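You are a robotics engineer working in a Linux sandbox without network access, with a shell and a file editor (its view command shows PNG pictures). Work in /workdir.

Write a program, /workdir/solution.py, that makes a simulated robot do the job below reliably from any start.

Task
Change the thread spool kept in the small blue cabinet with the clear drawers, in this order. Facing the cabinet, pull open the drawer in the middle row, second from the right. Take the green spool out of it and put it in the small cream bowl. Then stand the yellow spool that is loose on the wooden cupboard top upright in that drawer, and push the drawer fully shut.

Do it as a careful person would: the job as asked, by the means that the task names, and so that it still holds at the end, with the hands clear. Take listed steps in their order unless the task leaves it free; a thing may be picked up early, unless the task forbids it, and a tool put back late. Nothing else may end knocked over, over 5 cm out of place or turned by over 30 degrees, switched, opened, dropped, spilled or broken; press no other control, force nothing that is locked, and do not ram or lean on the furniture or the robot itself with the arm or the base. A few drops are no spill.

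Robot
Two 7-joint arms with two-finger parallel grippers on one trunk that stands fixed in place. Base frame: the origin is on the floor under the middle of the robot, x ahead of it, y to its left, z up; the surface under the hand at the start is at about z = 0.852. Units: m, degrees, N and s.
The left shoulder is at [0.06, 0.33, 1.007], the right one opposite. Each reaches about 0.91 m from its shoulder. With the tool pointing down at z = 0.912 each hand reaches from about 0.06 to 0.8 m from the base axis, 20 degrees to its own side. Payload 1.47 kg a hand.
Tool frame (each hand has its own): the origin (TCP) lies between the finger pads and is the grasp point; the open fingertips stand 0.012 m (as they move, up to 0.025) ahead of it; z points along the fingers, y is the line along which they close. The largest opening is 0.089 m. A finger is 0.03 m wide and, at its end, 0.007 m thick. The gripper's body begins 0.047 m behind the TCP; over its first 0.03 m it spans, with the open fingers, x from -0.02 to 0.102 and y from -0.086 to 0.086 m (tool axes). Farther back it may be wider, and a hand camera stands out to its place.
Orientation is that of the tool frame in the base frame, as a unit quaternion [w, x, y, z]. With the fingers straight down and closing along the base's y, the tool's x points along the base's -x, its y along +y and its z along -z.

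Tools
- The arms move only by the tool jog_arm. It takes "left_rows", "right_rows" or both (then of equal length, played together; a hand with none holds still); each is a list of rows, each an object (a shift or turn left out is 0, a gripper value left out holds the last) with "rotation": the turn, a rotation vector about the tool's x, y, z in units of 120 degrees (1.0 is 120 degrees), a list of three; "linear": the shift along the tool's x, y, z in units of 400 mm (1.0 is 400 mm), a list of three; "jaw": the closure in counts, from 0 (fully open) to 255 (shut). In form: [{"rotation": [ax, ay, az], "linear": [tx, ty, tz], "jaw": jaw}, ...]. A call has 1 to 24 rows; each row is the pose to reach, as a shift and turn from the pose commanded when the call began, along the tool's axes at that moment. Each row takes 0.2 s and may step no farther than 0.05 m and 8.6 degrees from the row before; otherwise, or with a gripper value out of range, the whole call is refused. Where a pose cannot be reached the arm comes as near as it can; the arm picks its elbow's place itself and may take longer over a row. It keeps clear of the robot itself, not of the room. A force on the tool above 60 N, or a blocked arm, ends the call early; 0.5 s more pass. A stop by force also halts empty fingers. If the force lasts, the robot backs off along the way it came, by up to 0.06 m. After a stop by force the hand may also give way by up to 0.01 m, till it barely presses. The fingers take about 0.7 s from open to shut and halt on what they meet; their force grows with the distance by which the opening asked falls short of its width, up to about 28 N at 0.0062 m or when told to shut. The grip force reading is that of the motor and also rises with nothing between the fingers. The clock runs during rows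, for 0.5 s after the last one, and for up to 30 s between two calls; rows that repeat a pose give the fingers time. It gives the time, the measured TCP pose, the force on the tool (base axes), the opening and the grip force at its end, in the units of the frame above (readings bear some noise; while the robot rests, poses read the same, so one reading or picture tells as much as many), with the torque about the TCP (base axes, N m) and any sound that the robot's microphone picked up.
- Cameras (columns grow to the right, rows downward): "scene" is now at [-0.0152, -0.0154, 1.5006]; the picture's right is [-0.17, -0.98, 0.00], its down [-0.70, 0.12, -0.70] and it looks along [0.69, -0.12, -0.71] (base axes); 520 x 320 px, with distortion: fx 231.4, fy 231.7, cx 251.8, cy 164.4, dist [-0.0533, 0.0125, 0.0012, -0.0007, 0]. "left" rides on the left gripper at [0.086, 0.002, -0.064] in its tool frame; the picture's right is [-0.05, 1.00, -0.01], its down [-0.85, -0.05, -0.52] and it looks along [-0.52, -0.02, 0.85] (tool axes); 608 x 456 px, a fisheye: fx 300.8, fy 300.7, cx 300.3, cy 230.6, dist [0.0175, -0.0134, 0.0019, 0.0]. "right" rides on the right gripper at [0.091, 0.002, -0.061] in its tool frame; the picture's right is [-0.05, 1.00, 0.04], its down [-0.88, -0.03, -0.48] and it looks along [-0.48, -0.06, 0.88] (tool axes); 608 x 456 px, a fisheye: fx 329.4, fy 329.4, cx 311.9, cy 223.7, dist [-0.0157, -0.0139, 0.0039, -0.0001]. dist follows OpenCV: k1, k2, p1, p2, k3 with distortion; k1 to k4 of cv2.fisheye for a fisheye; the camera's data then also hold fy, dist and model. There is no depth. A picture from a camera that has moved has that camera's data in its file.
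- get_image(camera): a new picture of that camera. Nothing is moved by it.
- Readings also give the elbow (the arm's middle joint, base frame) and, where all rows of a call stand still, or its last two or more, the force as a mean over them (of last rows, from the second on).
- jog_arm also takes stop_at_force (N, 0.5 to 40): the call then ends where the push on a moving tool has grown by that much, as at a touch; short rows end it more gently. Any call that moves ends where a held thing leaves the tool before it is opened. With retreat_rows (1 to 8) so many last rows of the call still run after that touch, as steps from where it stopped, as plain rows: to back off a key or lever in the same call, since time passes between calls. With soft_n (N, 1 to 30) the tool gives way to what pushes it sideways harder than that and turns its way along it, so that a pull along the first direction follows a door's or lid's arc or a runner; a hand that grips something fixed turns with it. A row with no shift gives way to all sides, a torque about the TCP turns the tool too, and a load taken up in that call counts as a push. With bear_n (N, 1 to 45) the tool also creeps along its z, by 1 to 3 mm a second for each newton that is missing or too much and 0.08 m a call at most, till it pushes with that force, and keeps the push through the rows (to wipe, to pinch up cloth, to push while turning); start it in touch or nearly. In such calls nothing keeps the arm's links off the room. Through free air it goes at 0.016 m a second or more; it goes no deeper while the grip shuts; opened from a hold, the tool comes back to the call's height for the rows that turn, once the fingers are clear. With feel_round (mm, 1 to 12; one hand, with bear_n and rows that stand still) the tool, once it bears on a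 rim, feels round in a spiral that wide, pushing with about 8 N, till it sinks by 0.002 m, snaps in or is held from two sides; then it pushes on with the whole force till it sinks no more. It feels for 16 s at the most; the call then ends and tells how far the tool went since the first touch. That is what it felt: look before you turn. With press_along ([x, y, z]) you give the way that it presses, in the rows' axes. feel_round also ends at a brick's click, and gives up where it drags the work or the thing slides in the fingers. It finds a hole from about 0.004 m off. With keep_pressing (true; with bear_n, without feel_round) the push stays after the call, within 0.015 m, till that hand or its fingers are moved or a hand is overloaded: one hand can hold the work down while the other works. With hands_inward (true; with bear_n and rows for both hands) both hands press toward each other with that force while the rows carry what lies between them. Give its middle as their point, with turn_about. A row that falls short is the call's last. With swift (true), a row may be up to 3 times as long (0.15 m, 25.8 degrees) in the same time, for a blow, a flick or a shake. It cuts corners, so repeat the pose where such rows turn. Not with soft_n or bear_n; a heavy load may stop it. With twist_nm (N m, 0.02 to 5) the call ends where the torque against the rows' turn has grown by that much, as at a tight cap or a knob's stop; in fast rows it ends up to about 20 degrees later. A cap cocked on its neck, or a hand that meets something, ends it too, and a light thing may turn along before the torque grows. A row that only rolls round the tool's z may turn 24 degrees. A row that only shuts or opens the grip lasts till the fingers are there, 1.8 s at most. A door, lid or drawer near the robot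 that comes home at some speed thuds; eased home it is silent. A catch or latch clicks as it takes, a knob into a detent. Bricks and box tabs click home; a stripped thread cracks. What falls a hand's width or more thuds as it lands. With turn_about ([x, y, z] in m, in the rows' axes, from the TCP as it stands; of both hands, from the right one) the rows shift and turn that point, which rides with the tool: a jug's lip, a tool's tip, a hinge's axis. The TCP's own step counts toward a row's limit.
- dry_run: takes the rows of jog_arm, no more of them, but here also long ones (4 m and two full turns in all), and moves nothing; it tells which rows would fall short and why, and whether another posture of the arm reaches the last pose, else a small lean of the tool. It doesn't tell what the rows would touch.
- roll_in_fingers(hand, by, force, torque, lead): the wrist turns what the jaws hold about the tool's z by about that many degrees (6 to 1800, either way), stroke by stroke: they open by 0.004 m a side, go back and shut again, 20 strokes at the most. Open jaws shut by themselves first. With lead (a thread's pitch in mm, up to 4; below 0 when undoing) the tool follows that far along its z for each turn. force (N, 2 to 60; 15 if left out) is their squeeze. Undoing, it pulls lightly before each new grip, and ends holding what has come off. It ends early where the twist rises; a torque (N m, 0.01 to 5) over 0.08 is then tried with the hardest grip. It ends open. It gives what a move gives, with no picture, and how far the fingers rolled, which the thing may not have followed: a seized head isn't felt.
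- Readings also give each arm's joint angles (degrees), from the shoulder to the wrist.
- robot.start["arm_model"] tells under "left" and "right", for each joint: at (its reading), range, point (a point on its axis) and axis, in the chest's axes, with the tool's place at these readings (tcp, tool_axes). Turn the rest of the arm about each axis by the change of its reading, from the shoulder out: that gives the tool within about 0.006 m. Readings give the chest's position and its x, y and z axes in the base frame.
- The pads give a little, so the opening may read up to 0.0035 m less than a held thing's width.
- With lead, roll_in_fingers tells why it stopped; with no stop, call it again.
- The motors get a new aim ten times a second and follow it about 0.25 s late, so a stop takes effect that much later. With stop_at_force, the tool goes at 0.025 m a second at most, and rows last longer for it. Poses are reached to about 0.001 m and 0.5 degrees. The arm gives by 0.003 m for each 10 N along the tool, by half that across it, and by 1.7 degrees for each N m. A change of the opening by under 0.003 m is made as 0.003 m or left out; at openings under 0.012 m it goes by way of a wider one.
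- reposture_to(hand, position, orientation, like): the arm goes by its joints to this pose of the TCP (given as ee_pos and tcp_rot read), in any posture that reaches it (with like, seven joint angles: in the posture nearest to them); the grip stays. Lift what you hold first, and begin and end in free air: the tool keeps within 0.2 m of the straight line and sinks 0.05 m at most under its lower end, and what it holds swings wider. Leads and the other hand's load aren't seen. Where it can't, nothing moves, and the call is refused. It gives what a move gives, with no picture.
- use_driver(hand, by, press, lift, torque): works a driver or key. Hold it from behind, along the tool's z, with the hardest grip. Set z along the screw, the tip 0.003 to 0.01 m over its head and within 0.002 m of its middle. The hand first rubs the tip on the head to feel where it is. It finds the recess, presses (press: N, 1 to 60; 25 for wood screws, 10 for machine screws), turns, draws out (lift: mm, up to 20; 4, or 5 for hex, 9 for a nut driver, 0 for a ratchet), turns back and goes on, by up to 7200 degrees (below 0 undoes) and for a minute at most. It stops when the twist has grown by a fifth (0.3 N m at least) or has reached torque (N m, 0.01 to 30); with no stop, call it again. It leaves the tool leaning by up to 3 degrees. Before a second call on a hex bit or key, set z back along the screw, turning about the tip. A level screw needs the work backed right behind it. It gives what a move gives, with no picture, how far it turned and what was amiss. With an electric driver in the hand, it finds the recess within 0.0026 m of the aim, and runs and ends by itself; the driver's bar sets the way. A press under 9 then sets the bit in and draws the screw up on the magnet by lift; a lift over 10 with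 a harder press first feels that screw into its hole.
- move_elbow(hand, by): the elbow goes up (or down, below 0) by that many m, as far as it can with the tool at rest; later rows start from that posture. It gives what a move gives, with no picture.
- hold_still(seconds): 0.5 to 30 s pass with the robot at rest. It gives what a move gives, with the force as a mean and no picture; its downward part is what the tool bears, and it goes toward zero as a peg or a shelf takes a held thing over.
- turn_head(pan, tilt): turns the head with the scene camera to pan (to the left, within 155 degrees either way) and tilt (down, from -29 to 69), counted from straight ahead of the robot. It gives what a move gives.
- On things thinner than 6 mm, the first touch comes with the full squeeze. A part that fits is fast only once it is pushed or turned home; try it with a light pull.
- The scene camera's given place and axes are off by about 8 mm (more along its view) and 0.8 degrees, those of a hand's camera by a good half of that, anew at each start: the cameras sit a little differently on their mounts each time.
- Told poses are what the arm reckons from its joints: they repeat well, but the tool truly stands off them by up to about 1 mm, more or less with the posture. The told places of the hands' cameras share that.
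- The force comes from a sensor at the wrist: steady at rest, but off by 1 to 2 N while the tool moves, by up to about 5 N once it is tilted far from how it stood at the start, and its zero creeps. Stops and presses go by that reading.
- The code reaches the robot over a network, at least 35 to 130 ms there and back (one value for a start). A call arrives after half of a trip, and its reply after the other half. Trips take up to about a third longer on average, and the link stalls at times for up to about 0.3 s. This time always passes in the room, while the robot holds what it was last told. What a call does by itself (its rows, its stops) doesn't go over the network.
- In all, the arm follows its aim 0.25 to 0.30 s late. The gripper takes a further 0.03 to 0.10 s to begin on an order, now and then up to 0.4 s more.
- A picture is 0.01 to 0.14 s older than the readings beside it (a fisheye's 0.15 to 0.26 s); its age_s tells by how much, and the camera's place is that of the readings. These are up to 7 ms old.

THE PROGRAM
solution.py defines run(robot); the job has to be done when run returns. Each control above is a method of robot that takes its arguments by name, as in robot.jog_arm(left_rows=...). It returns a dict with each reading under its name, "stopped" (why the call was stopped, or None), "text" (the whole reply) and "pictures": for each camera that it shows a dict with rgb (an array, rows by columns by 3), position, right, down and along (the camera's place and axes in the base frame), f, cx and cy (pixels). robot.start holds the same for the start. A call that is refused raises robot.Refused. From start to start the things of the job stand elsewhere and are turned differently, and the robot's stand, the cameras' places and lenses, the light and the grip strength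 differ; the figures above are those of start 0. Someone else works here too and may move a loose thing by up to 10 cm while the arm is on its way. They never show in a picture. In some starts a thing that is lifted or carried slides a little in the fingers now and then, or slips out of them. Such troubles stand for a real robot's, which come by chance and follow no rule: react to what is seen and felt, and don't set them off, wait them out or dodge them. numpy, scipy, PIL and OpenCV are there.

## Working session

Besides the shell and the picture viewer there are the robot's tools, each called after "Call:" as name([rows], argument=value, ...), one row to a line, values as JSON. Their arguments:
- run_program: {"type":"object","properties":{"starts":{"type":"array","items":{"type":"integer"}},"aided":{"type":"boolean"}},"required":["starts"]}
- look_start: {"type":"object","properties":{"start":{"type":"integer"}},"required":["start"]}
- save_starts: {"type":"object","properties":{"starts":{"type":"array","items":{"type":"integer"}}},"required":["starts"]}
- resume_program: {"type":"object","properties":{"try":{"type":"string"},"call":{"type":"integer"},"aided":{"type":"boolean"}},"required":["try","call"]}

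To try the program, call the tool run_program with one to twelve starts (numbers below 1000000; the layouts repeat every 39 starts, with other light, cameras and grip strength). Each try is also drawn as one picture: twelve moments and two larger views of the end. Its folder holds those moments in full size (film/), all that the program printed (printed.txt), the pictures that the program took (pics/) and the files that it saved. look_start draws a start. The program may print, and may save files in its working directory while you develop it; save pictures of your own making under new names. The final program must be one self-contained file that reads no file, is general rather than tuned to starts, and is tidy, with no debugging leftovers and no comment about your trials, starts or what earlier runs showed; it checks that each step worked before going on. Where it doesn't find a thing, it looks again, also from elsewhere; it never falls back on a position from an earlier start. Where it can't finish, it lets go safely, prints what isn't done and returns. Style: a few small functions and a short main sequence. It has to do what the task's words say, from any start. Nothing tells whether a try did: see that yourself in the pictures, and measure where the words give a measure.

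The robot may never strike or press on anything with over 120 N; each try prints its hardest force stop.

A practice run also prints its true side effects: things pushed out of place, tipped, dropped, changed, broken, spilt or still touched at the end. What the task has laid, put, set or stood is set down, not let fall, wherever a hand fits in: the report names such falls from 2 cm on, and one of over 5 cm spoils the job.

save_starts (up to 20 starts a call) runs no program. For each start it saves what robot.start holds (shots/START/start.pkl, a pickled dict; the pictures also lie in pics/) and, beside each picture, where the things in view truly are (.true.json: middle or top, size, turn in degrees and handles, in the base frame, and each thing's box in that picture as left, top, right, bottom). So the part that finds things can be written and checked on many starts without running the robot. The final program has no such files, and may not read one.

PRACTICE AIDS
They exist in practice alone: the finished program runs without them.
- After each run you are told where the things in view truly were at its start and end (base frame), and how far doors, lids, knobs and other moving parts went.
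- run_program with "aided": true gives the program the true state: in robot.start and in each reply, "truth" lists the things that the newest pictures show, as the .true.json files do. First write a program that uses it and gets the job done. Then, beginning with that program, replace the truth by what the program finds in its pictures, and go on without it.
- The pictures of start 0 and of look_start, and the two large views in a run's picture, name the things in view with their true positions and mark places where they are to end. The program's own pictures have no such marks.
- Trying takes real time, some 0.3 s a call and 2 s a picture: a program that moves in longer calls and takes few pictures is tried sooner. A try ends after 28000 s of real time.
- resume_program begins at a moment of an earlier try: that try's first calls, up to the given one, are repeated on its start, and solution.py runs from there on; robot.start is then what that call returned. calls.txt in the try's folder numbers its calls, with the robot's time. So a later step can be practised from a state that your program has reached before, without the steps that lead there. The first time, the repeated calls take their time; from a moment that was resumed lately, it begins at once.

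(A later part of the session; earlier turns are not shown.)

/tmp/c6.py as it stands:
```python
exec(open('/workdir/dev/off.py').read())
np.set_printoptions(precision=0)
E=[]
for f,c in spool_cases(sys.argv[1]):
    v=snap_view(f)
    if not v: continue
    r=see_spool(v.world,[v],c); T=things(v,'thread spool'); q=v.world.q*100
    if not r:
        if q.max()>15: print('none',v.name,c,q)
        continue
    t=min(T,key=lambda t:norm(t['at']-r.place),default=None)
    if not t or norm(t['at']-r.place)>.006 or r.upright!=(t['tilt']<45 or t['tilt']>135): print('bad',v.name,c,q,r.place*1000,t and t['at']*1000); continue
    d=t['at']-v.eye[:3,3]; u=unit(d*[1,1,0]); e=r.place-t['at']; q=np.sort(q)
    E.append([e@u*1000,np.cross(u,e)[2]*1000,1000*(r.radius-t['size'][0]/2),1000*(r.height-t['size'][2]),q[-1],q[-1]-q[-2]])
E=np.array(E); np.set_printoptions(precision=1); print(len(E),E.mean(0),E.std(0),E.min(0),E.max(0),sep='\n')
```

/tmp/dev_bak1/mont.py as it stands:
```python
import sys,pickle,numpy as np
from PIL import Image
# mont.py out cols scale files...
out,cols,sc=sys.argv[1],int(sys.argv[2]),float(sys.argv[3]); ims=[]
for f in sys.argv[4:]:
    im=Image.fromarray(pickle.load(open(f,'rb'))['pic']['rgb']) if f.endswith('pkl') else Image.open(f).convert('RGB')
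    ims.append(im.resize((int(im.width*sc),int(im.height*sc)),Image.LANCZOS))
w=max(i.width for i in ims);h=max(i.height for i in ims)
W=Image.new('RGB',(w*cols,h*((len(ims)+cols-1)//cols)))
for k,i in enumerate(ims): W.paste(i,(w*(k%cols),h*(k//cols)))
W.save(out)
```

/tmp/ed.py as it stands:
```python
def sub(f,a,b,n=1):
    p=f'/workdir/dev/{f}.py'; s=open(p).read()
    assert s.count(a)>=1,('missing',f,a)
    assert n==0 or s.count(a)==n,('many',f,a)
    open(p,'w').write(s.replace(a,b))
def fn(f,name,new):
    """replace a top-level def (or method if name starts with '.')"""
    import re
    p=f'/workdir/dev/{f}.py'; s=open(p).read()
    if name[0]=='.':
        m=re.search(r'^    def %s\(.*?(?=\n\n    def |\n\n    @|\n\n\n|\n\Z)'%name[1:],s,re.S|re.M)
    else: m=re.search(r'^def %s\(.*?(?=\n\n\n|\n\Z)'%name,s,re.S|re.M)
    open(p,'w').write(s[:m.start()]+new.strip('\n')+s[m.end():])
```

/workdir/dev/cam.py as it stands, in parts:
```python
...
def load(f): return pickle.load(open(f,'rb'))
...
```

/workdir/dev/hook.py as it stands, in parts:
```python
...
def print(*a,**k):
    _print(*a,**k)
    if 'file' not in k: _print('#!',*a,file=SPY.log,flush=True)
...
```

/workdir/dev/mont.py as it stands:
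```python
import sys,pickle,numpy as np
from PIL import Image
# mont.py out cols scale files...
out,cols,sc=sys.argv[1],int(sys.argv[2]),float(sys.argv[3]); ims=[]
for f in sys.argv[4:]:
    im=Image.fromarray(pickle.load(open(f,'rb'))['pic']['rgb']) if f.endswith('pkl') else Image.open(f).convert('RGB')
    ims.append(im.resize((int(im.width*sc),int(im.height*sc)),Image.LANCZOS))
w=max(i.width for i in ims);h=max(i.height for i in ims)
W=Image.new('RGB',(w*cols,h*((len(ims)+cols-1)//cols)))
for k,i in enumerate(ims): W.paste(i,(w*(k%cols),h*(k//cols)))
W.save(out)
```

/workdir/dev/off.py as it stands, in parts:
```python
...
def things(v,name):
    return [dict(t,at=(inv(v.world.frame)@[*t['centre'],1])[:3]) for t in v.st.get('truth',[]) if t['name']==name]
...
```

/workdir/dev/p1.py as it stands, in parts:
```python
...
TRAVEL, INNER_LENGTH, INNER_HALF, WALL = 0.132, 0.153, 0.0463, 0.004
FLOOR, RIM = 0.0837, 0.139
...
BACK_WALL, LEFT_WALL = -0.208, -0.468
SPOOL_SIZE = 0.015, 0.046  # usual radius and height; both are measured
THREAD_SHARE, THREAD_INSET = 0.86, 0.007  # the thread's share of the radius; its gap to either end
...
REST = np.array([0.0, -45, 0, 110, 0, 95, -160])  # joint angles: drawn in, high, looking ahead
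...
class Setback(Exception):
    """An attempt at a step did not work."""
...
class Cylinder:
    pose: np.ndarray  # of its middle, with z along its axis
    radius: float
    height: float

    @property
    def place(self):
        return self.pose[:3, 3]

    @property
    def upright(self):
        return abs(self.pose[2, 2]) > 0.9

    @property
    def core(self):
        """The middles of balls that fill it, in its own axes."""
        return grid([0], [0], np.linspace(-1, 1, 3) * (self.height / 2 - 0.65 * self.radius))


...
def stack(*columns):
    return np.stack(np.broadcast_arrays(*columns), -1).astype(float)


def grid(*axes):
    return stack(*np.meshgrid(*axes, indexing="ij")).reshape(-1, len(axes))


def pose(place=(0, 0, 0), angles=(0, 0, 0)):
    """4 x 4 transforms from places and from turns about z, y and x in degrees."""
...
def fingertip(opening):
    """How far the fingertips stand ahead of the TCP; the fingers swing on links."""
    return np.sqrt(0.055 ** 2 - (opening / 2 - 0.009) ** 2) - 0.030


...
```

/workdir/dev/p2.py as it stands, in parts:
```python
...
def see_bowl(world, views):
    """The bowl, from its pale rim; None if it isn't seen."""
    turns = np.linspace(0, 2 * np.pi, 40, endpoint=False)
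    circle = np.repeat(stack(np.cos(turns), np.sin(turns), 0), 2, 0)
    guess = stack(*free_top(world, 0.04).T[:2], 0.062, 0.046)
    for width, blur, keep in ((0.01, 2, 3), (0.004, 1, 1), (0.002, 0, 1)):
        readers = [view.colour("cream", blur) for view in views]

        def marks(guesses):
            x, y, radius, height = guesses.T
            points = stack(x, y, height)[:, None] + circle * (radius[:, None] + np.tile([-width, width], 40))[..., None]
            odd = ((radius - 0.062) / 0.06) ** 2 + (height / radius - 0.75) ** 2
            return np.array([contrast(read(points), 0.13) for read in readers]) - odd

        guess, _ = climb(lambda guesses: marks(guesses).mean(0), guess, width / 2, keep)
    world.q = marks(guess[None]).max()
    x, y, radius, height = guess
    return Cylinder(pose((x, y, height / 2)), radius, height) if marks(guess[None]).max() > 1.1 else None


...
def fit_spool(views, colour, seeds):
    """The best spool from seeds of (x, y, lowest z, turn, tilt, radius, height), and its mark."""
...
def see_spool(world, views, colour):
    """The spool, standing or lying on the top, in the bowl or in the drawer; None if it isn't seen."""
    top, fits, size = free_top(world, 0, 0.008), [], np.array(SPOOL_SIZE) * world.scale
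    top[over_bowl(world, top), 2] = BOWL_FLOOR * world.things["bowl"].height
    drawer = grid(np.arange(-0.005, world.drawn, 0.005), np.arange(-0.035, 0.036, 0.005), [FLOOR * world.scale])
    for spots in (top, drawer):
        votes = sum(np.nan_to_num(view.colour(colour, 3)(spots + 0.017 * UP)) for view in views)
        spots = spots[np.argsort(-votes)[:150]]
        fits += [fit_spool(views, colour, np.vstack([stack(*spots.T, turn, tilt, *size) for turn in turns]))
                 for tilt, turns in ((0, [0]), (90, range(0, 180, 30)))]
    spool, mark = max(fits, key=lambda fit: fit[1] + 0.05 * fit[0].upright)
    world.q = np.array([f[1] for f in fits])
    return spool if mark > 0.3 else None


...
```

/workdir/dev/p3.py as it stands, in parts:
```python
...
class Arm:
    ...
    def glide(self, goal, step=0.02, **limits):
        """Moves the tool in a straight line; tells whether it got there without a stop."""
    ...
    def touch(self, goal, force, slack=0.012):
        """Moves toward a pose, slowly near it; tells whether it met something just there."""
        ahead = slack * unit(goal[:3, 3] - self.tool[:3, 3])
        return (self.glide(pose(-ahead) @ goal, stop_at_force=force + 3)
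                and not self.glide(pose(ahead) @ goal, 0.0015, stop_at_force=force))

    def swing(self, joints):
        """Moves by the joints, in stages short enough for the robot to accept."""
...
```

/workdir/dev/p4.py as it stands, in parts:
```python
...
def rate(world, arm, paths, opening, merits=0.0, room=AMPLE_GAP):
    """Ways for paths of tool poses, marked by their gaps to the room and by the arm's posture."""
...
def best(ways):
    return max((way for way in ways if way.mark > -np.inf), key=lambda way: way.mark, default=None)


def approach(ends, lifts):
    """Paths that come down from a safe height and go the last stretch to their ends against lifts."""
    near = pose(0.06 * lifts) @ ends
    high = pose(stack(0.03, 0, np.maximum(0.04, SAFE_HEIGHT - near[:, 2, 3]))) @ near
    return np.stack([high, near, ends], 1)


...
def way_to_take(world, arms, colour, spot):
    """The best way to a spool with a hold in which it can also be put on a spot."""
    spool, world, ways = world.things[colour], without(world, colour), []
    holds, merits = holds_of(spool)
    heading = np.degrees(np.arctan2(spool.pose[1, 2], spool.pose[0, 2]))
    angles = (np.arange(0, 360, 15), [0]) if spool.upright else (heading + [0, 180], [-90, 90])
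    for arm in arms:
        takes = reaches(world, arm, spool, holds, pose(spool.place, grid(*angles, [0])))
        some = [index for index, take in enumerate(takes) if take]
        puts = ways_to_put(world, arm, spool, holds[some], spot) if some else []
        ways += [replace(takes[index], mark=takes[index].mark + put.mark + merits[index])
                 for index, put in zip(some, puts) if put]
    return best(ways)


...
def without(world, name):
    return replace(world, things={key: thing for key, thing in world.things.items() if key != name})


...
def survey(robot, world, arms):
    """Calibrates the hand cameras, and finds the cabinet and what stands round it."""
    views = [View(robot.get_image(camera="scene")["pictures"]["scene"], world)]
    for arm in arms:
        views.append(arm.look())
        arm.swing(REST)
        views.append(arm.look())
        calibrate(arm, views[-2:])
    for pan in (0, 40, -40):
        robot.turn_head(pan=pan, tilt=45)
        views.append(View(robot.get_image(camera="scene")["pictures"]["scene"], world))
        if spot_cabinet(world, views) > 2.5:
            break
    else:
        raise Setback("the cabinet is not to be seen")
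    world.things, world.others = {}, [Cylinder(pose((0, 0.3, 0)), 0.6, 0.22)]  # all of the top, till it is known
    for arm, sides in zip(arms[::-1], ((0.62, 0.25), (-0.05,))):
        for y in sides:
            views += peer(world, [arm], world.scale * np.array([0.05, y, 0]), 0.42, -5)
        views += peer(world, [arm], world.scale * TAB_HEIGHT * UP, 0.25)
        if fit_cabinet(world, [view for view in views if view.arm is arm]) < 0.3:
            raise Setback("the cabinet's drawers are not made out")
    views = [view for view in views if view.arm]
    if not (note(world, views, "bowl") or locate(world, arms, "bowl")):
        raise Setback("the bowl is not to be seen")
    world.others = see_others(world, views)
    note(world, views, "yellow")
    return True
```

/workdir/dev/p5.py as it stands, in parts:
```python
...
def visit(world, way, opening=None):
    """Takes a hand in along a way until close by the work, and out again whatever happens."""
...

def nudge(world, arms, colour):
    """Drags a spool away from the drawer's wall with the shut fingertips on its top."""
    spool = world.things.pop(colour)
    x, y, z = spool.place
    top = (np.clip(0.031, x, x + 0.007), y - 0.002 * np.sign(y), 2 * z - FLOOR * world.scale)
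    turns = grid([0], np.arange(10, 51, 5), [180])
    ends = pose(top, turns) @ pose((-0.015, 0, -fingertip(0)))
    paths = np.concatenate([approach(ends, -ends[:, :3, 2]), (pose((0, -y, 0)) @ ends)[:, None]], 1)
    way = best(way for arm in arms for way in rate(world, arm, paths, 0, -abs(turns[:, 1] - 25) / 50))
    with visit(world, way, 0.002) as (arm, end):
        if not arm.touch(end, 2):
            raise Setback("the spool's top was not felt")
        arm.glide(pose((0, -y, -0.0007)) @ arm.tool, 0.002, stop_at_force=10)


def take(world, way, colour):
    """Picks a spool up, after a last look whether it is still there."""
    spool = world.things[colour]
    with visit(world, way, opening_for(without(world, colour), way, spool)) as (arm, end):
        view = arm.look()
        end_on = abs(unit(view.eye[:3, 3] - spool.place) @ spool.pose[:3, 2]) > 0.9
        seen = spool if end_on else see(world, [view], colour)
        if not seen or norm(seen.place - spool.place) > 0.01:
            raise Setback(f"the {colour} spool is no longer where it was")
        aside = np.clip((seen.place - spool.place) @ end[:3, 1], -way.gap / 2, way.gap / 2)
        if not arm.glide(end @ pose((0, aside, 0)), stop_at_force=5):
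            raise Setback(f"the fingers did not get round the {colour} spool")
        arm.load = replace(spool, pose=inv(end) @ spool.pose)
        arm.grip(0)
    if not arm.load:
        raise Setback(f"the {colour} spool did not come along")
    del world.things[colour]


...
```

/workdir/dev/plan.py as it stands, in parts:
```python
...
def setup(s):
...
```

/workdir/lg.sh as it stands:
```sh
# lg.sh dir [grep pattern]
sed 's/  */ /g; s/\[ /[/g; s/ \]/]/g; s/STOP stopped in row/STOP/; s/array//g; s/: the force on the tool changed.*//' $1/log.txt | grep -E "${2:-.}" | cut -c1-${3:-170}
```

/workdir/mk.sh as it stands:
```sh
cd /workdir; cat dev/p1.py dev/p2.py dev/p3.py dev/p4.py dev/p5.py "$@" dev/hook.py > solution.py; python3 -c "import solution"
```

Call:
run_program(starts=[4,5,6,7,9,10], aided=true)

```text
start 4: the program ran to its end; ended at 305 s after 171 calls; force stops 0; side effects: none; picture: runs/014_start4/film.png
truly, at the start (base frame, m): middle third trimmings cabinet drawer middle [0.716, 0.139, 0.958], slid to 0.0 (shut 0.0, open 0.134); small bowl middle [0.516, 0.142, 0.884], turned 109.0 degrees; thread spool middle [0.418, -0.092, 0.881], turned 139.0 degrees; dial middle [0.519, -0.113, 0.909], turned to 0.0 degrees (shut 0.0, open 355.0); drying timer middle [0.519, -0.113, 0.876], turned -92.0 degrees; button middle [0.676, 0.029, 1.016], turned -85.0 degrees; top right trimmings cabinet drawer middle [0.712, 0.029, 1.03], slid to 0.0 (shut 0.0, open 0.134); button middle [0.674, 0.148, 1.016], turned -60.0 degrees; button middle [0.672, 0.124, 1.016], turned -131.0 degrees; button middle [0.712, 0.059, 1.016], turned -45.0 degrees; button middle [0.679, 0.285, 1.016], turned -76.0 degrees; button middle [0.705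, 0.217, 1.016], turned -90.0 degrees; button middle [0.689, 0.055, 0.944], turned -119.0 degrees; middle right trimmings cabinet drawer middle [0.712, 0.029, 0.958], slid to 0.0 (shut 0.0, open 0.134); top third trimmings cabinet drawer middle [0.716, 0.139, 1.03], slid to 0.0 (shut 0.0, open 0.134); top second trimmings cabinet drawer middle [0.72, 0.248, 1.03], slid to 0.0 (shut 0.0, open 0.134)
truly, at the end (base frame, m): middle third trimmings cabinet drawer middle [0.716, 0.139, 0.958], slid to -0.0 (shut 0.0, open 0.134); thread spool middle [0.516, 0.143, 0.889], turned 153.0 degrees; small bowl middle [0.516, 0.142, 0.884], turned 109.0 degrees; thread spool middle [0.689, 0.139, 0.966], turned 166.0 degrees; water bottle cap middle [0.659, -0.406, 1.056], turned -92.0 degrees; button middle [0.672, 0.372, 1.016], turned -92.0 degrees; button middle [0.679, 0.285, 1.016], turned -76.0 degrees
truly, parts that move: middle third trimmings cabinet drawer slides from 0 (shut) to 134 (open) mm: 0 at the start, 0 to 133.8 on the way, -0 at the end; dial turns from 0 (shut) to 355 (open) degrees: 0 at the start, 0 to 0 on the way, 0 at the end; top right trimmings cabinet drawer slides from 0 (shut) to 134 (open) mm: 0 at the start, 0 to 0 on the way, 0 at the end; middle right trimmings cabinet drawer slides from 0 (shut) to 134 (open) mm: 0 at the start, 0 to 0 on the way, 0 at the end; top third trimmings cabinet drawer slides from 0 (shut) to 134 (open) mm: 0 at the start, 0 to 0 on the way, 0 at the end; top second trimmings cabinet drawer slides from 0 (shut) to 134 (open) mm: 0 at the start, 0 to 0 on the way, 0 at the end; spotlight switch rocker turns from -7 (shut) to 7 (open) degrees: 7 at the start, 7 to 7 on the way, 7 at the end; bottom right trimmings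 cabinet drawer slides from 0 (shut) to 134 (open) mm: 0 at the start, 0 to 0 on the way, 0 at the end
The spool is changed and the drawer is shut.
cpu 38 calls 171

start 5: the program ran to its end; ended at 362 s after 230 calls; force stops 0; side effects: none; picture: runs/014_start5/film.png
truly, at the start (base frame, m): middle third trimmings cabinet drawer middle [0.655, 0.179, 0.858], slid to 0.0 (shut 0.0, open 0.12); small bowl middle [0.54, -0.052, 0.79], turned 89.0 degrees; thread spool middle [0.548, -0.296, 0.789], turned 68.0 degrees; dial middle [0.516, -0.203, 0.814], turned to 0.0 degrees (shut 0.0, open 355.0); button middle [0.6, 0.285, 0.91], turned -86.0 degrees; drying timer middle [0.516, -0.203, 0.785], turned -86.0 degrees; water bottle cap middle [0.659, -0.311, 0.941], turned -86.0 degrees; button middle [0.64, 0.202, 0.91], turned 12.0 degrees; button middle [0.633, 0.157, 0.91], turned -105.0 degrees; top second trimmings cabinet drawer middle [0.647, 0.277, 0.923], slid to 0.0 (shut 0.0, open 0.12); button middle [0.592, 0.382, 0.91], turned -86.0 degrees; top third trimmings cabinet drawer middle [0.655, 0.179, 0.923], slid to 0.0 (shut 0.0, open 0.12); button middle [0.654, 0.255, 0.91], turned 79.0 degrees; button middle [0.613, 0.07, 0.91], turned -65.0 degrees; button middle [0.644, 0.101, 0.91], turned 10.0 degrees; button middle [0.668, 0.162, 0.91], turned -57.0 degrees
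truly, at the end (base frame, m): middle third trimmings cabinet drawer middle [0.538, 0.17, 0.858], slid to 0.1167 (shut 0.0, open 0.12); thread spool middle [0.522, 0.17, 0.857], turned 141.0 degrees; small bowl middle [0.54, -0.052, 0.79], turned 89.0 degrees; thread spool middle [0.548, -0.296, 0.789], turned 68.0 degrees; middle third trimmings cabinet drawer inside top [0.54, 0.17, 0.844], turned -86.0 degrees; button middle [0.592, 0.382, 0.91], turned -86.0 degrees; button middle [0.6, 0.285, 0.91], turned -86.0 degrees
truly, parts that move: middle third trimmings cabinet drawer slides from 0 (shut) to 120 (open) mm: 0 at the start, 0 to 119.9 on the way, 116.7 at the end; dial turns from 0 (shut) to 355 (open) degrees: 0 at the start, 0 to 0 on the way, 0 at the end; top second trimmings cabinet drawer slides from 0 (shut) to 120 (open) mm: 0 at the start, 0 to 0 on the way, 0 at the end; top third trimmings cabinet drawer slides from 0 (shut) to 120 (open) mm: 0 at the start, 0 to 0 on the way, 0 at the end; top left trimmings cabinet drawer slides from 0 (shut) to 120 (open) mm: 0 at the start, 0 to 0 on the way, 0 at the end; top right trimmings cabinet drawer slides from 0 (shut) to 120 (open) mm: 0 at the start, 0 to 0 on the way, 0 at the end; middle right trimmings cabinet drawer slides from 0 (shut) to 120 (open) mm: 0 at the start, 0 to 0 on the way, 0 at the end; spotlight switch rocker turns from -7 (shut) to 7 (open) degrees: 7 at the start, 7 to 7 on the way, 7 at the end
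Trying again: the fingers did not get round the green spool
Trying again: the fingers did not get round the green spool
Trying again: the fingers did not get round the green spool
Trying again: the fingers did not get round the green spool
Trying again: the fingers did not get round the green spool
Trying again: the fingers did not get round the green spool
Trying again: the fingers did not get round the green spool
Not done: put the green spool in the bowl; stand the yellow spool in the drawer; shut the drawer
cpu 22 calls 230

start 6: the program ran to its end; ended at 234 s after 151 calls; force stops 0; side effects: none; picture: runs/014_start6/film.png
truly, at the start (base frame, m): middle third trimmings cabinet drawer middle [0.593, 0.066, 0.888], slid to 0.0 (shut 0.0, open 0.125); small bowl middle [0.395, 0.096, 0.816], turned 173.0 degrees; thread spool middle [0.519, -0.297, 0.816], turned 73.0 degrees; button middle [0.558, 0.185, 0.942], turned -97.0 degrees; button middle [0.559, 0.066, 0.942], turned -97.0 degrees; button middle [0.551, -0.043, 0.942], turned -42.0 degrees; button middle [0.597, 0.152, 0.942], turned -32.0 degrees; top third trimmings cabinet drawer middle [0.593, 0.066, 0.955], slid to 0.0 (shut 0.0, open 0.125); top second trimmings cabinet drawer middle [0.605, 0.168, 0.955], slid to 0.0 (shut 0.0, open 0.125); top right trimmings cabinet drawer middle [0.582, -0.035, 0.955], slid to 0.0 (shut 0.0, open 0.125); button middle [0.567, -0.024, 0.942], turned -127.0 degrees; button middle [0.587, 0.045, 0.942], turned -26.0 degrees; button middle [0.57, 0.286, 0.942], turned -97.0 degrees; button middle [0.539, -0.044, 0.875], turned -100.0 degrees; button middle [0.608, 0.27, 0.942], turned -57.0 degrees; top left trimmings cabinet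 drawer middle [0.616, 0.269, 0.955], slid to 0.0 (shut 0.0, open 0.125)
truly, at the end (base frame, m): middle third trimmings cabinet drawer middle [0.593, 0.066, 0.888], slid to -0.0 (shut 0.0, open 0.125); thread spool middle [0.394, 0.095, 0.822], turned 69.0 degrees; small bowl middle [0.397, 0.095, 0.816], turned 173.0 degrees; thread spool middle [0.572, 0.068, 0.895], turned 124.0 degrees; water bottle cap middle [0.501, -0.435, 1.003], turned -97.0 degrees; button middle [0.57, 0.286, 0.942], turned -97.0 degrees; button middle [0.558, 0.185, 0.942], turned -97.0 degrees; dial middle [0.371, -0.338, 0.842], turned to 0.0 degrees (shut 0.0, open 355.0); top left trimmings cabinet drawer middle [0.616, 0.269, 0.955], slid to 0.0 (shut 0.0, open 0.125); water bottle middle [0.501, -0.435, 0.901], turned -97.0 degrees; top second trimmings cabinet drawer middle [0.605, 0.168, 0.955], slid to 0.0 (shut 0.0, open 0.125)
truly, parts that move: middle third trimmings cabinet drawer slides from 0 (shut) to 125 (open) mm: 0 at the start, 0 to 124.8 on the way, -0 at the end; top third trimmings cabinet drawer slides from 0 (shut) to 125 (open) mm: 0 at the start, 0 to 0 on the way, 0 at the end; top second trimmings cabinet drawer slides from 0 (shut) to 125 (open) mm: 0 at the start, 0 to 0 on the way, 0 at the end; top right trimmings cabinet drawer slides from 0 (shut) to 125 (open) mm: 0 at the start, 0 to 0 on the way, 0 at the end; top left trimmings cabinet drawer slides from 0 (shut) to 125 (open) mm: 0 at the start, 0 to 0 on the way, 0 at the end; middle right trimmings cabinet drawer slides from 0 (shut) to 125 (open) mm: 0 at the start, 0 to 0 on the way, 0 at the end; dial turns from 0 (shut) to 355 (open) degrees: 0 at the start, 0 to 0 on the way, 0 at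 the end; bottom right trimmings cabinet drawer slides from 0 (shut) to 125 (open) mm: 0 at the start, 0 to 0 on the way, 0 at the end
Trying again: the yellow spool is no longer where it was
The spool is changed and the drawer is shut.
cpu 20 calls 151

start 7: the program ran to its end; ended at 192 s after 124 calls; force stops 0; side effects: none; picture: runs/014_start7/film.png
truly, at the start (base frame, m): middle third trimmings cabinet drawer middle [0.692, 0.032, 0.973], slid to 0.0257 (shut 0.0, open 0.135); thread spool middle [0.64, 0.012, 0.98], turned -4.0 degrees; small bowl middle [0.483, 0.119, 0.897], turned 59.0 degrees; thread spool middle [0.508, -0.055, 0.895], turned 82.0 degrees; middle third trimmings cabinet drawer inside top [0.693, 0.032, 0.957], turned -88.0 degrees; button middle [0.661, 0.154, 1.032], turned 92.0 degrees; button middle [0.658, 0.264, 1.032], turned -88.0 degrees; button middle [0.674, -0.093, 1.032], turned -69.0 degrees; button middle [0.665, 0.044, 1.032], turned -88.0 degrees; top second trimmings cabinet drawer middle [0.714, 0.142, 1.046], slid to 0.0 (shut 0.0, open 0.135); dial middle [0.539, -0.295, 0.924], turned to 0.0 degrees (shut 0.0, open 355.0); button middle [0.712, 0.13, 1.032], turned -50.0 degrees; button middle [0.701, 0.252, 1.032], turned -48.0 degrees; top left trimmings cabinet drawer middle [0.71, 0.252, 1.046], slid to 0.0 (shut 0.0, open 0.135); top right trimmings cabinet drawer middle [0.721, -0.078, 1.046], slid to 0.0 (shut 0.0, open 0.135); button middle [0.668, -0.066, 0.959], turned -88.0 degrees
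truly, at the end (base frame, m): middle third trimmings cabinet drawer middle [0.717, 0.032, 0.973], slid to -0.0 (shut 0.0, open 0.135); thread spool middle [0.484, 0.125, 0.903], turned 2.0 degrees; small bowl middle [0.483, 0.119, 0.897], turned 59.0 degrees; thread spool middle [0.693, 0.031, 0.98], turned -2.0 degrees; middle third trimmings cabinet drawer inside top [0.719, 0.032, 0.957], turned -88.0 degrees; dial middle [0.539, -0.295, 0.924], turned to 0.0 degrees (shut 0.0, open 355.0); button middle [0.658, 0.264, 1.032], turned -88.0 degrees; drying timer middle [0.539, -0.295, 0.891], turned -88.0 degrees; button middle [0.661, 0.154, 1.032], turned 92.0 degrees; top left trimmings cabinet drawer middle [0.71, 0.252, 1.046], slid to 0.0 (shut 0.0, open 0.135); water bottle cap middle [0.697, -0.517, 1.095], turned -88.0 degrees
truly, parts that move: middle third trimmings cabinet drawer slides from 0 (shut) to 135 (open) mm: 25.7 at the start, -0 to 134.4 on the way, -0 at the end; top second trimmings cabinet drawer slides from 0 (shut) to 135 (open) mm: 0 at the start, 0 to 0 on the way, 0 at the end; dial turns from 0 (shut) to 355 (open) degrees: 0 at the start, 0 to 0 on the way, 0 at the end; top left trimmings cabinet drawer slides from 0 (shut) to 135 (open) mm: 0 at the start, 0 to 0 on the way, 0 at the end; top right trimmings cabinet drawer slides from 0 (shut) to 135 (open) mm: 0 at the start, 0 to 0 on the way, 0 at the end; top third trimmings cabinet drawer slides from 0 (shut) to 135 (open) mm: 0 at the start, 0 to 0 on the way, 0 at the end; middle right trimmings cabinet drawer slides from 0 (shut) to 135 (open) mm: 0 at the start, 0 to 0 on the way, 0 at the end; spotlight switch rocker turns from -7 (shut) to 7 (open) degrees: 7 at the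 start, 7 to 7 on the way, 7 at the end
Trying again: stopped (left hand): the arm was blocked; the commanded pose is now the measured one
The spool is changed and the drawer is shut.
cpu 15 calls 124

start 9: the program ran to its end; ended at 200 s after 125 calls; force stops 0; side effects: none; picture: runs/014_start9/film.png
truly, at the start (base frame, m): middle third trimmings cabinet drawer middle [0.702, 0.214, 0.957], slid to 0.0 (shut 0.0, open 0.133); small bowl middle [0.419, 0.173, 0.883], turned -23.0 degrees; thread spool middle [0.683, -0.064, 0.882], turned -150.0 degrees; middle third trimmings cabinet drawer inside top [0.703, 0.214, 0.942], turned -84.0 degrees; dial middle [0.548, -0.097, 0.909], turned to 0.0 degrees (shut 0.0, open 355.0); drying timer middle [0.548, -0.097, 0.876], turned -84.0 degrees; button middle [0.638, 0.329, 1.015], turned 96.0 degrees; top right trimmings cabinet drawer middle [0.713, 0.106, 1.029], slid to 0.0 (shut 0.0, open 0.133); button middle [0.626, 0.437, 1.015], turned -84.0 degrees; button middle [0.687, 0.08, 0.944], turned -65.0 degrees; button middle [0.677, 0.349, 1.015], turned -8.0 degrees; top second trimmings cabinet drawer middle [0.69, 0.322, 1.029], slid to 0.0 (shut 0.0, open 0.133); top third trimmings cabinet drawer middle [0.702, 0.214, 1.029], slid to 0.0 (shut 0.0, open 0.133); button middle [0.734, 0.119, 1.015], turned -75.0 degrees; button middle [0.708, 0.22, 1.015], turned -98.0 degrees; middle right trimmings cabinet drawer middle [0.713, 0.106, 0.957], slid to 0.0 (shut 0.0, open 0.133)
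truly, at the end (base frame, m): middle third trimmings cabinet drawer middle [0.702, 0.214, 0.957], slid to -0.0 (shut 0.0, open 0.133); thread spool middle [0.413, 0.172, 0.89], turned -113.0 degrees; small bowl middle [0.419, 0.172, 0.883], turned -23.0 degrees; thread spool middle [0.674, 0.211, 0.966], turned -104.0 degrees; button middle [0.638, 0.329, 1.015], turned 96.0 degrees; button middle [0.626, 0.437, 1.015], turned -84.0 degrees; button middle [0.677, 0.349, 1.015], turned -8.0 degrees; top second trimmings cabinet drawer middle [0.69, 0.322, 1.029], slid to 0.0 (shut 0.0, open 0.133); top left trimmings cabinet drawer middle [0.679, 0.43, 1.029], slid to 0.0 (shut 0.0, open 0.133); water bottle cap middle [0.722, -0.328, 1.067], turned -84.0 degrees
truly, parts that move: middle third trimmings cabinet drawer slides from 0 (shut) to 133 (open) mm: 0 at the start, 0 to 132.6 on the way, -0 at the end; dial turns from 0 (shut) to 355 (open) degrees: 0 at the start, 0 to 0 on the way, 0 at the end; top right trimmings cabinet drawer slides from 0 (shut) to 133 (open) mm: 0 at the start, 0 to 0 on the way, 0 at the end; top second trimmings cabinet drawer slides from 0 (shut) to 133 (open) mm: 0 at the start, 0 to 0 on the way, 0 at the end; top third trimmings cabinet drawer slides from 0 (shut) to 133 (open) mm: 0 at the start, 0 to 0 on the way, 0 at the end; middle right trimmings cabinet drawer slides from 0 (shut) to 133 (open) mm: 0 at the start, 0 to 0 on the way, 0 at the end; top left trimmings cabinet drawer slides from 0 (shut) to 133 (open) mm: 0 at the start, 0 to 0 on the way, 0 at the end; spotlight switch rocker turns from -7 (shut) to 7 (open) degrees: 7 at the start, 7 to 7 on the way, 7 at the end
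The spool is changed and the drawer is shut.
cpu 16 calls 125

start 10: the program ran to its end; ended at 213 s after 133 calls; force stops 0; side effects: none; picture: runs/014_start10/film.png
truly, at the start (base frame, m): middle third trimmings cabinet drawer middle [0.777, 0.212, 0.968], slid to 0.0257 (shut 0.0, open 0.134); thread spool middle [0.752, 0.179, 0.976], turned 0.0 degrees; small bowl middle [0.598, 0.102, 0.894], turned -117.0 degrees; thread spool middle [0.549, -0.153, 0.891], turned -123.0 degrees; dial middle [0.72, -0.171, 0.919], turned to 0.0 degrees (shut 0.0, open 355.0)
truly, at the end (base frame, m): middle third trimmings cabinet drawer middle [0.803, 0.215, 0.968], slid to -0.0 (shut 0.0, open 0.134); thread spool middle [0.593, 0.101, 0.899], turned 106.0 degrees; small bowl middle [0.598, 0.102, 0.894], turned -117.0 degrees; thread spool middle [0.781, 0.212, 0.976], turned -93.0 degrees; middle third trimmings cabinet drawer inside top [0.805, 0.215, 0.953], turned -84.0 degrees
truly, parts that move: middle third trimmings cabinet drawer slides from 0 (shut) to 134 (open) mm: 25.7 at the start, -0 to 134 on the way, -0 at the end; dial turns from 0 (shut) to 355 (open) degrees: 0 at the start, 0 to 0 on the way, 0 at the end; spotlight switch rocker turns from -7 (shut) to 7 (open) degrees: 7 at the start, 7 to 7 on the way, 7 at the end; top right trimmings cabinet drawer slides from 0 (shut) to 134 (open) mm: 0 at the start, 0 to 0 on the way, 0 at the end; middle right trimmings cabinet drawer slides from 0 (shut) to 134 (open) mm: 0 at the start, 0 to 0 on the way, 0 at the end; top third trimmings cabinet drawer slides from 0 (shut) to 134 (open) mm: 0 at the start, 0 to 0 on the way, 0 at the end; bottom right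 trimmings cabinet drawer slides from 0 (shut) to 134 (open) mm: 0 at the start, 0 to 0 on the way, 0 at the end; top second trimmings cabinet drawer slides from 0 (shut) to 134 (open) mm: 0 at the start, 0 to 0 on the way, 0 at the end
Trying again: the bowl is no longer where it was
The spool is changed and the drawer is shut.
cpu 18 calls 133
```

```bash
cd /workdir && cat > ctx.sh <<'E'
# ctx.sh dir pattern before [after]
sh lg.sh $1 . 140 | grep -m1 -B${3:-8} -A${4:-0} -E "$2"
E
sh ctx.sh runs/014_start5 'did not get round' 8; sh lg.sh runs/014_start5 '^# way|STOP' 130 | tail -22 | head -12; echo; sh ctx.sh runs/014_start7 'blocked' 5 3; echo;  sh ctx.sh runs/014_start6 'no longer' 8 4 | grep -E 'see|way|SNAP'; sh ctx.sh runs/014_start10 'no longer' 8 4 | grep -E 'see|way|SNAP'
```

```text
91 132.2 rep r [108.9 284.5 428.] [-25 7] F [-0.2 -0.2 0.] op 36.7 dq 1 
92 134.6 rep r [107.1 -8. 211.] [-26 0] F [-0.1 0.1 -0.1] op 36.7 dq 2 
93 137.9 jog r 10 [79.4 -9.6 170.5] [-26 0] F [-0.3 0. -0.3] op 36.7 q[47 45 2 56 -2 78 -108] 
95 SNAP 21 right
# see green 1 q [38 43 36 86] [63.7 2.3 88.8 13.5 42.1] False err [1.9 0.6 1.5 0.5 0.1] 90
96 142.3 jog r 5 [78.4 -7.7 123.3] [-26 0] F [-0.4 -0.3 0.8] op 36.7 q[46 45 3 63 -2 71 -108] STOP 3 (right hand)
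97 143.7 jog r [78.7 -7.9 170.3] [-26 0] F [-0.2 -0.1 -0.4] op 36.7 q[46 45 3 55 -2 79 -108] 
98 145.3 jog r [108.2 -9.1 210.6] [-25 0] F [-0.2 0. -0.2] op 36.7 q[48 39 4 59 -3 81 -106] 
#! Trying again: the fingers did not get round the green spool
# way ('left', ([0, 35]), 'gap 7.2 mark -5.1')
41 53.8 jog l 10 [148.8 -0. 107.6] [0 35] F [-1.5 -0.2 -0.1] op 56.4 q[18 -14 5 156 -67 16 -89] STOP 12 (left hand)
# way ('left', ([0, 30]), 'gap 9.7 mark -4.8')
59 79.9 jog l 2 [32.4 -23.4 145.2] [0 30] F [-1.2 -0.1 -0.1] op 2.7 q[16 -2 0 139 -34 17 -129] STOP 13 (left hand)
# way ('left', ([0, 25]), 'gap 12.0 mark -4.5')
76 109.1 jog l 2 [58.7 -12.5 124.] [0 25] F [-1.2 -0.5 0.] op 2.7 q[19 -2 -1 140 -28 20 -131] STOP 16 (left hand)
# way ('right', ([-26, 0]), 'gap 3.4 mark -25.8')
96 142.3 jog r 5 [78.4 -7.7 123.3] [-26 0] F [-0.4 -0.3 0.8] op 36.7 q[46 45 3 63 -2 71 -108] STOP 3 (right hand)
# way ('right', ([-25, 0]), 'gap 6.8 mark -24.9')
115 171.5 jog r 5 [62.4 -6.4 122.9] [-25 0] F [-0.4 -0.2 0.9] op 42.0 q[46 49 3 57 -2 73 -110] STOP 4 (right hand)
# way ('right', ([-22, 0]), 'gap 3.6 mark -25.8')
134 203.4 jog r 5 [59.6 -5.1 122.] [-22 0] F [-0.7 -0. 0.7] op 44.9 q[45 49 2 56 -2 74 -113] STOP 4 (right hand)

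1 SNAP 0 scene
3 SNAP 1 left
4 3.6 rep l [359.6 234.4 1221.8] [-172 7] F [-0.3 0.2 0.3] op 88.7 dq 20 STOP stopped (left hand): the arm was blocked; the commanded pose i
#! Trying again: stopped (left hand): the arm was blocked; the commanded pose is now the measured one
5 SNAP 2 scene
7 SNAP 3 left

# way ('right', ([-15, 10]), 'gap 12.0 mark -12.0')
105 SNAP 23 right
# see yellow 1 q [60 50 0 0] [-93.7 419.9 21.7 14.7 43.5] True err [-2.3 1.6 -0.2 0.7 0.5] 0
110 SNAP 24 right
# see yellow 1 q [85 48 0 0] [-93.4 419.2 21.8 14.5 43.5] True err [-2. 0.9 -0.2 0.5 0.5] 0
# way ('left', ([121, 10]), 'gap 12.0 mark -4.3')
70 SNAP 16 left
# see bowl 1 q 138 [116.4 97.8 17.5 43.9 35.] True err [-17.9 9.2 -7.6 -22.1 -16.] 0
75 SNAP 17 left
# see bowl 1 q 242 [139.1 88.9 25.7 64.3 51.4] True err [4.8 0.3 0.6 -1.7 0.4] 0
# way ('left', ([31, 10]), 'gap 12.0 mark -4.1')
```

```bash
cd /workdir && sh lg.sh runs/014_start5 . 130 | sed -n '/^49 /,/^80 /p' | grep -v ' rep '; python3 dev/mont.py /tmp/m.png 3 0.75 runs/014_start5/snap{14,16,21}_*.pkl runs/014_start7/film/00* runs/014_start7/snap02_scene.pkl runs/014_start5/film/05*; ls runs/014_start5/film; python3 - <<'E'
import pickle,numpy as np
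s=pickle.load(open('/workdir/runs/014_start7/start.pkl','rb')); print({k:s[k] for k in('left_joint angles','left_elbow','left_ee_pos','right_joint angles','right_ee_pos')})
s=pickle.load(open('/workdir/runs/014_start7/snap03_left.pkl','rb'))['st']; print({k:s[k] for k in('left_joint angles','left_elbow')})
s=pickle.load(open('/workdir/runs/014_start7/snap04_left.pkl','rb'))['st']; print({k:s[k] for k in('left_joint angles','left_elbow')})
E
```

```text
51 SNAP 13 left
# see green 1 q [5 57 82 56] [35.2 -24.4 96.6 14. 42.5] True err [-0.7 2.1 1.2 1. 0.5] 0
54 SNAP 14 left
# see green 1 q [31 44 78 44] [35.5 -25.4 97.1 13.9 43.4] True err [-0.3 1.2 1.7 0.9 1.4] 0
# way ('left', ([0, 30]), 'gap 9.7 mark -4.8')
55 70.5 jog l j249 [45.6 -29.8 220.4] [0 15] F [-0.5 -0.3 -0.3] op 1.5 q[17 -6 0 124 -7 48 -154] 
57 74.3 jog l 10 [64.3 -23.7 199.4] [0 30] F [-0.9 -0.7 -0.4] op 1.5 q[19 -13 0 141 -26 26 -135] 
58 76.8 jog l 5 [40.7 -23. 156.9] [0 30] F [-0.6 -0.2 -0.3] op 1.5 q[17 -4 0 140 -32 19 -131] 
59 79.9 jog l 2 [32.4 -23.4 145.2] [0 30] F [-1.2 -0.1 -0.1] op 2.7 q[16 -2 0 139 -34 17 -129] STOP 13 (left hand)
60 83.1 jog l 10 [32.4 3.2 147.3] [0 30] F [-1.9 0.3 3.6] op 2.7 q[18 0 1 136 -36 19 -124] 
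61 84.9 jog l [65.1 -24.3 195.3] [0 30] F [-1.1 -0.5 -0.5] op 2.7 q[20 -13 -1 141 -26 26 -136] 
62 86.4 jog l [94.6 -23.8 239.7] [0 30] F [-0.8 -0.3 -0.5] op 2.7 q[22 -22 0 142 -23 34 -137] 
65 SNAP 15 left
# see bowl 1 q 280 [61.2 221.6 21.8 57.7 43.7] True err [2.7 1.2 1.5 -0.8 -0.3] 0
68 SNAP 16 left
# see green 1 q [31 67 41 77] [65.4 -12.8 90.6 15.2 42.3] False err [5.2 -4.5 3.2 2.2 0.3] 90
71 SNAP 17 left
# see green 1 q [25 44 31 59] [66.8 -13.9 90.5 15.1 42.2] False err [6.7 -5.6 3.1 2.1 0.2] 90
# way ('left', ([0, 25]), 'gap 12.0 mark -4.5')
72 98.6 jog l j249 [76. -18. 214.5] [0 15] F [-0.1 -0.2 -0.2] op 2.7 q[21 -10 0 129 -8 47 -150] 
74 102.2 jog l 10 [88.8 -12.3 188.1] [0 25] F [-0.5 -0.5 -0.3] op 2.7 q[22 -14 0 141 -20 31 -138] 
75 104.8 jog l 5 [68.5 -11.5 144.9] [0 25] F [-0.3 -0.5 -0.4] op 2.7 q[20 -6 -1 141 -25 23 -135] 
76 109.1 jog l 2 [58.7 -12.5 124.] [0 25] F [-1.2 -0.5 0.] op 2.7 q[19 -2 -1 140 -28 20 -131] STOP 16 (left hand)
77 111.0 jog l 10 [58.8 1.7 123.6] [0 25] F [-1.5 -1.3 2.] op 2.7 q[20 0 0 139 -29 21 -129] 
78 113.0 jog l [89.1 -11.7 187.4] [0 25] F [-0.7 -0.3 -0.9] op 2.7 q[22 -14 0 141 -21 31 -137] 
79 114.8 jog l [119. -12.2 228.2] [0 25] F [-0.4 -0.5 -0.3] op 2.7 q[24 -23 0 142 -18 40 -138] 
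00_0s.png
01_18s.png
02_36s.png
03_62s.png
04_86s.png
05_105s.png
06_132s.png
07_160s.png
08_203s.png
09_253s.png
10_302s.png
11_362s.png
{'left_joint angles': [39.1, -20.7, -6.5, 99.6, -2.4, 100.9, -147.5], 'left_elbow': [0.0211, 0.3691, 1.2999], 'left_ee_pos': [0.3583, 0.1583, 1.1939], 'right_joint angles': [43.6, -11.7, -7.9, 85.1, -1.7, 106.4, -144.6], 'right_ee_pos': [0.3725, -0.1216, 1.2291]}
{'left_joint angles': [20.4, -30.0, -1.9, 103.9, -0.5, 98.4, -153.5], 'left_elbow': [-0.034, 0.367, 1.287]}
{'left_joint angles': [3.0, -44.8, -1.2, 109.8, -1.5, 95.1, -158.4], 'left_elbow': [-0.1091, 0.3402, 1.252]}
```

View /tmp/m.png

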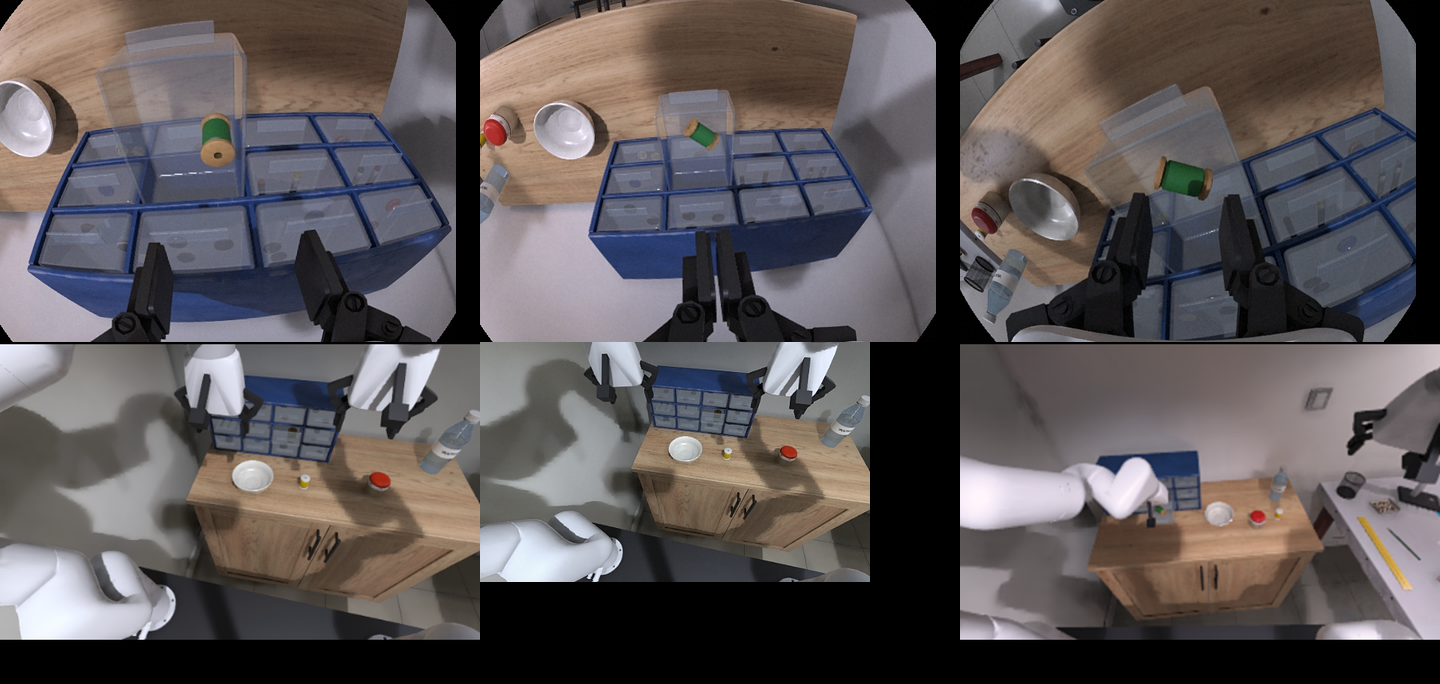

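```bash
cd /workdir && cat > /tmp/e6.py <<'E'
exec(open('/tmp/ed.py').read())
sub('p2','''        fits += [fit_spool(views, colour, np.vstack([stack(*spots.T, turn, tilt, *size) for turn in turns]))
                 for tilt, turns in ((0, [0]), (90, range(0, 180, 30)))]''','''        fits += [fit_spool(views, colour, stack(*spots.T, *angles, *size))
                 for angles in ((0, 0), (0, 90), (60, 90), (120, 90))]''')
sub('p2',"0.062, 0.046)\n","*np.array(BOWL_SIZE) * world.scale)\n")
sub('p2',"odd = ((radius - 0.062) / 0.06) ** 2 + (height / radius - 0.75) ** 2","odd = 8 * ((guesses[:, 2:] / BOWL_SIZE / world.scale - 1) ** 2).sum(1)")
sub('p1',"SPOOL_SIZE = 0.015, 0.046  # usual radius and height; both are measured","SPOOL_SIZE, BOWL_SIZE = (0.015, 0.046), (0.063, 0.048)  # usual radius and height; both are measured")
sub('p4',"        arm.swing(REST)\n","        arm.swing(arm.joints * (0, 1, 0, 1, 0, 1, 1))  # ahead first, which keeps the elbow in\n        arm.swing(REST)\n")
sub('p5',"if not seen or norm(seen.place - spool.place) > 0.01:","if not seen or norm(seen.place - spool.place) > 0.01 or abs(seen.axis @ spool.axis) < 0.95:")
sub('p5',"@ spool.pose[:3, 2]) > 0.9","@ spool.axis) > 0.9")
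sub('p4',"np.arctan2(spool.pose[1, 2], spool.pose[0, 2])","np.arctan2(spool.axis[1], spool.axis[0])")
sub('p1','''    @property
    def upright(self):
        return abs(self.pose[2, 2]) > 0.9''','''    @property
    def axis(self):
        return self.pose[:3, 2]

    @property
    def upright(self):
        return abs(self.axis[2]) > 0.9''')
fn('p5','nudge','''
def nudge(world, arms, colour):
    """Drags a spool away from the drawer's wall, with the shut fingertips on its top's rear edge."""
    spool, widest = world.things[colour], INNER_HALF * world.scale - 0.0105
    x, y, z = spool.place
    rear = np.clip(y + spool.upright * np.sign(y) * (spool.radius - 0.006), -widest, widest)
    drag = np.array([0 if spool.upright else np.clip(0.07 - x, -0.02, 0.02), -0.8 * y, -0.0007])
    turns = grid([0], np.arange(20, 56, 5), [180])
    ends = (pose((np.clip(0.031, x, x + 0.004), rear, 2 * z - FLOOR * world.scale), turns)
            @ pose((-0.015, 0, -fingertip(0))))
    paths = np.hstack([approach(ends, -ends[:, :3, 2]), approach(pose(drag) @ ends, -ends[:, :3, 2])[:, :0:-1]])
    way = best(way for arm in arms for way in rate(without(world, colour), arm, paths, 0, -abs(turns[:, 1] - 35) / 50))
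    with visit(world, way, 0.002) as (arm, end):
        if not arm.touch(end, 2):
            raise Setback("the spool's top was not felt")
        arm.glide(pose(drag) @ arm.tool, 0.002, stop_at_force=10)
        arm.glide(way.poses[4], 0.006)
''')
E
python3 /tmp/e6.py; sh mk.sh;python3 /tmp/c6.py 'runs/014*' | head -20; python3 - <<'E'
exec(open('/workdir/dev/plan.py').read())
B=np.array([[b.radius/w.scale,b.height/w.scale] for w in (setup(s)[0] for s in range(39)) for b in [w.things['bowl']]])*1000
print(B.mean(0),B.min(0),B.max(0))
E
```

```text
65
[-0.3 -0.8  0.2  0.1 79.7 20. ]
[ 1.5  0.9  0.7  0.9 10.7 10. ]
[-2.5 -2.5 -2.4 -2.7 30.3  0. ]
[ 2.8  0.9  1.   1.6 87.5 37.6]
[63.384 48.585] [58.522 45.201] [68.593 52.53 ]
```

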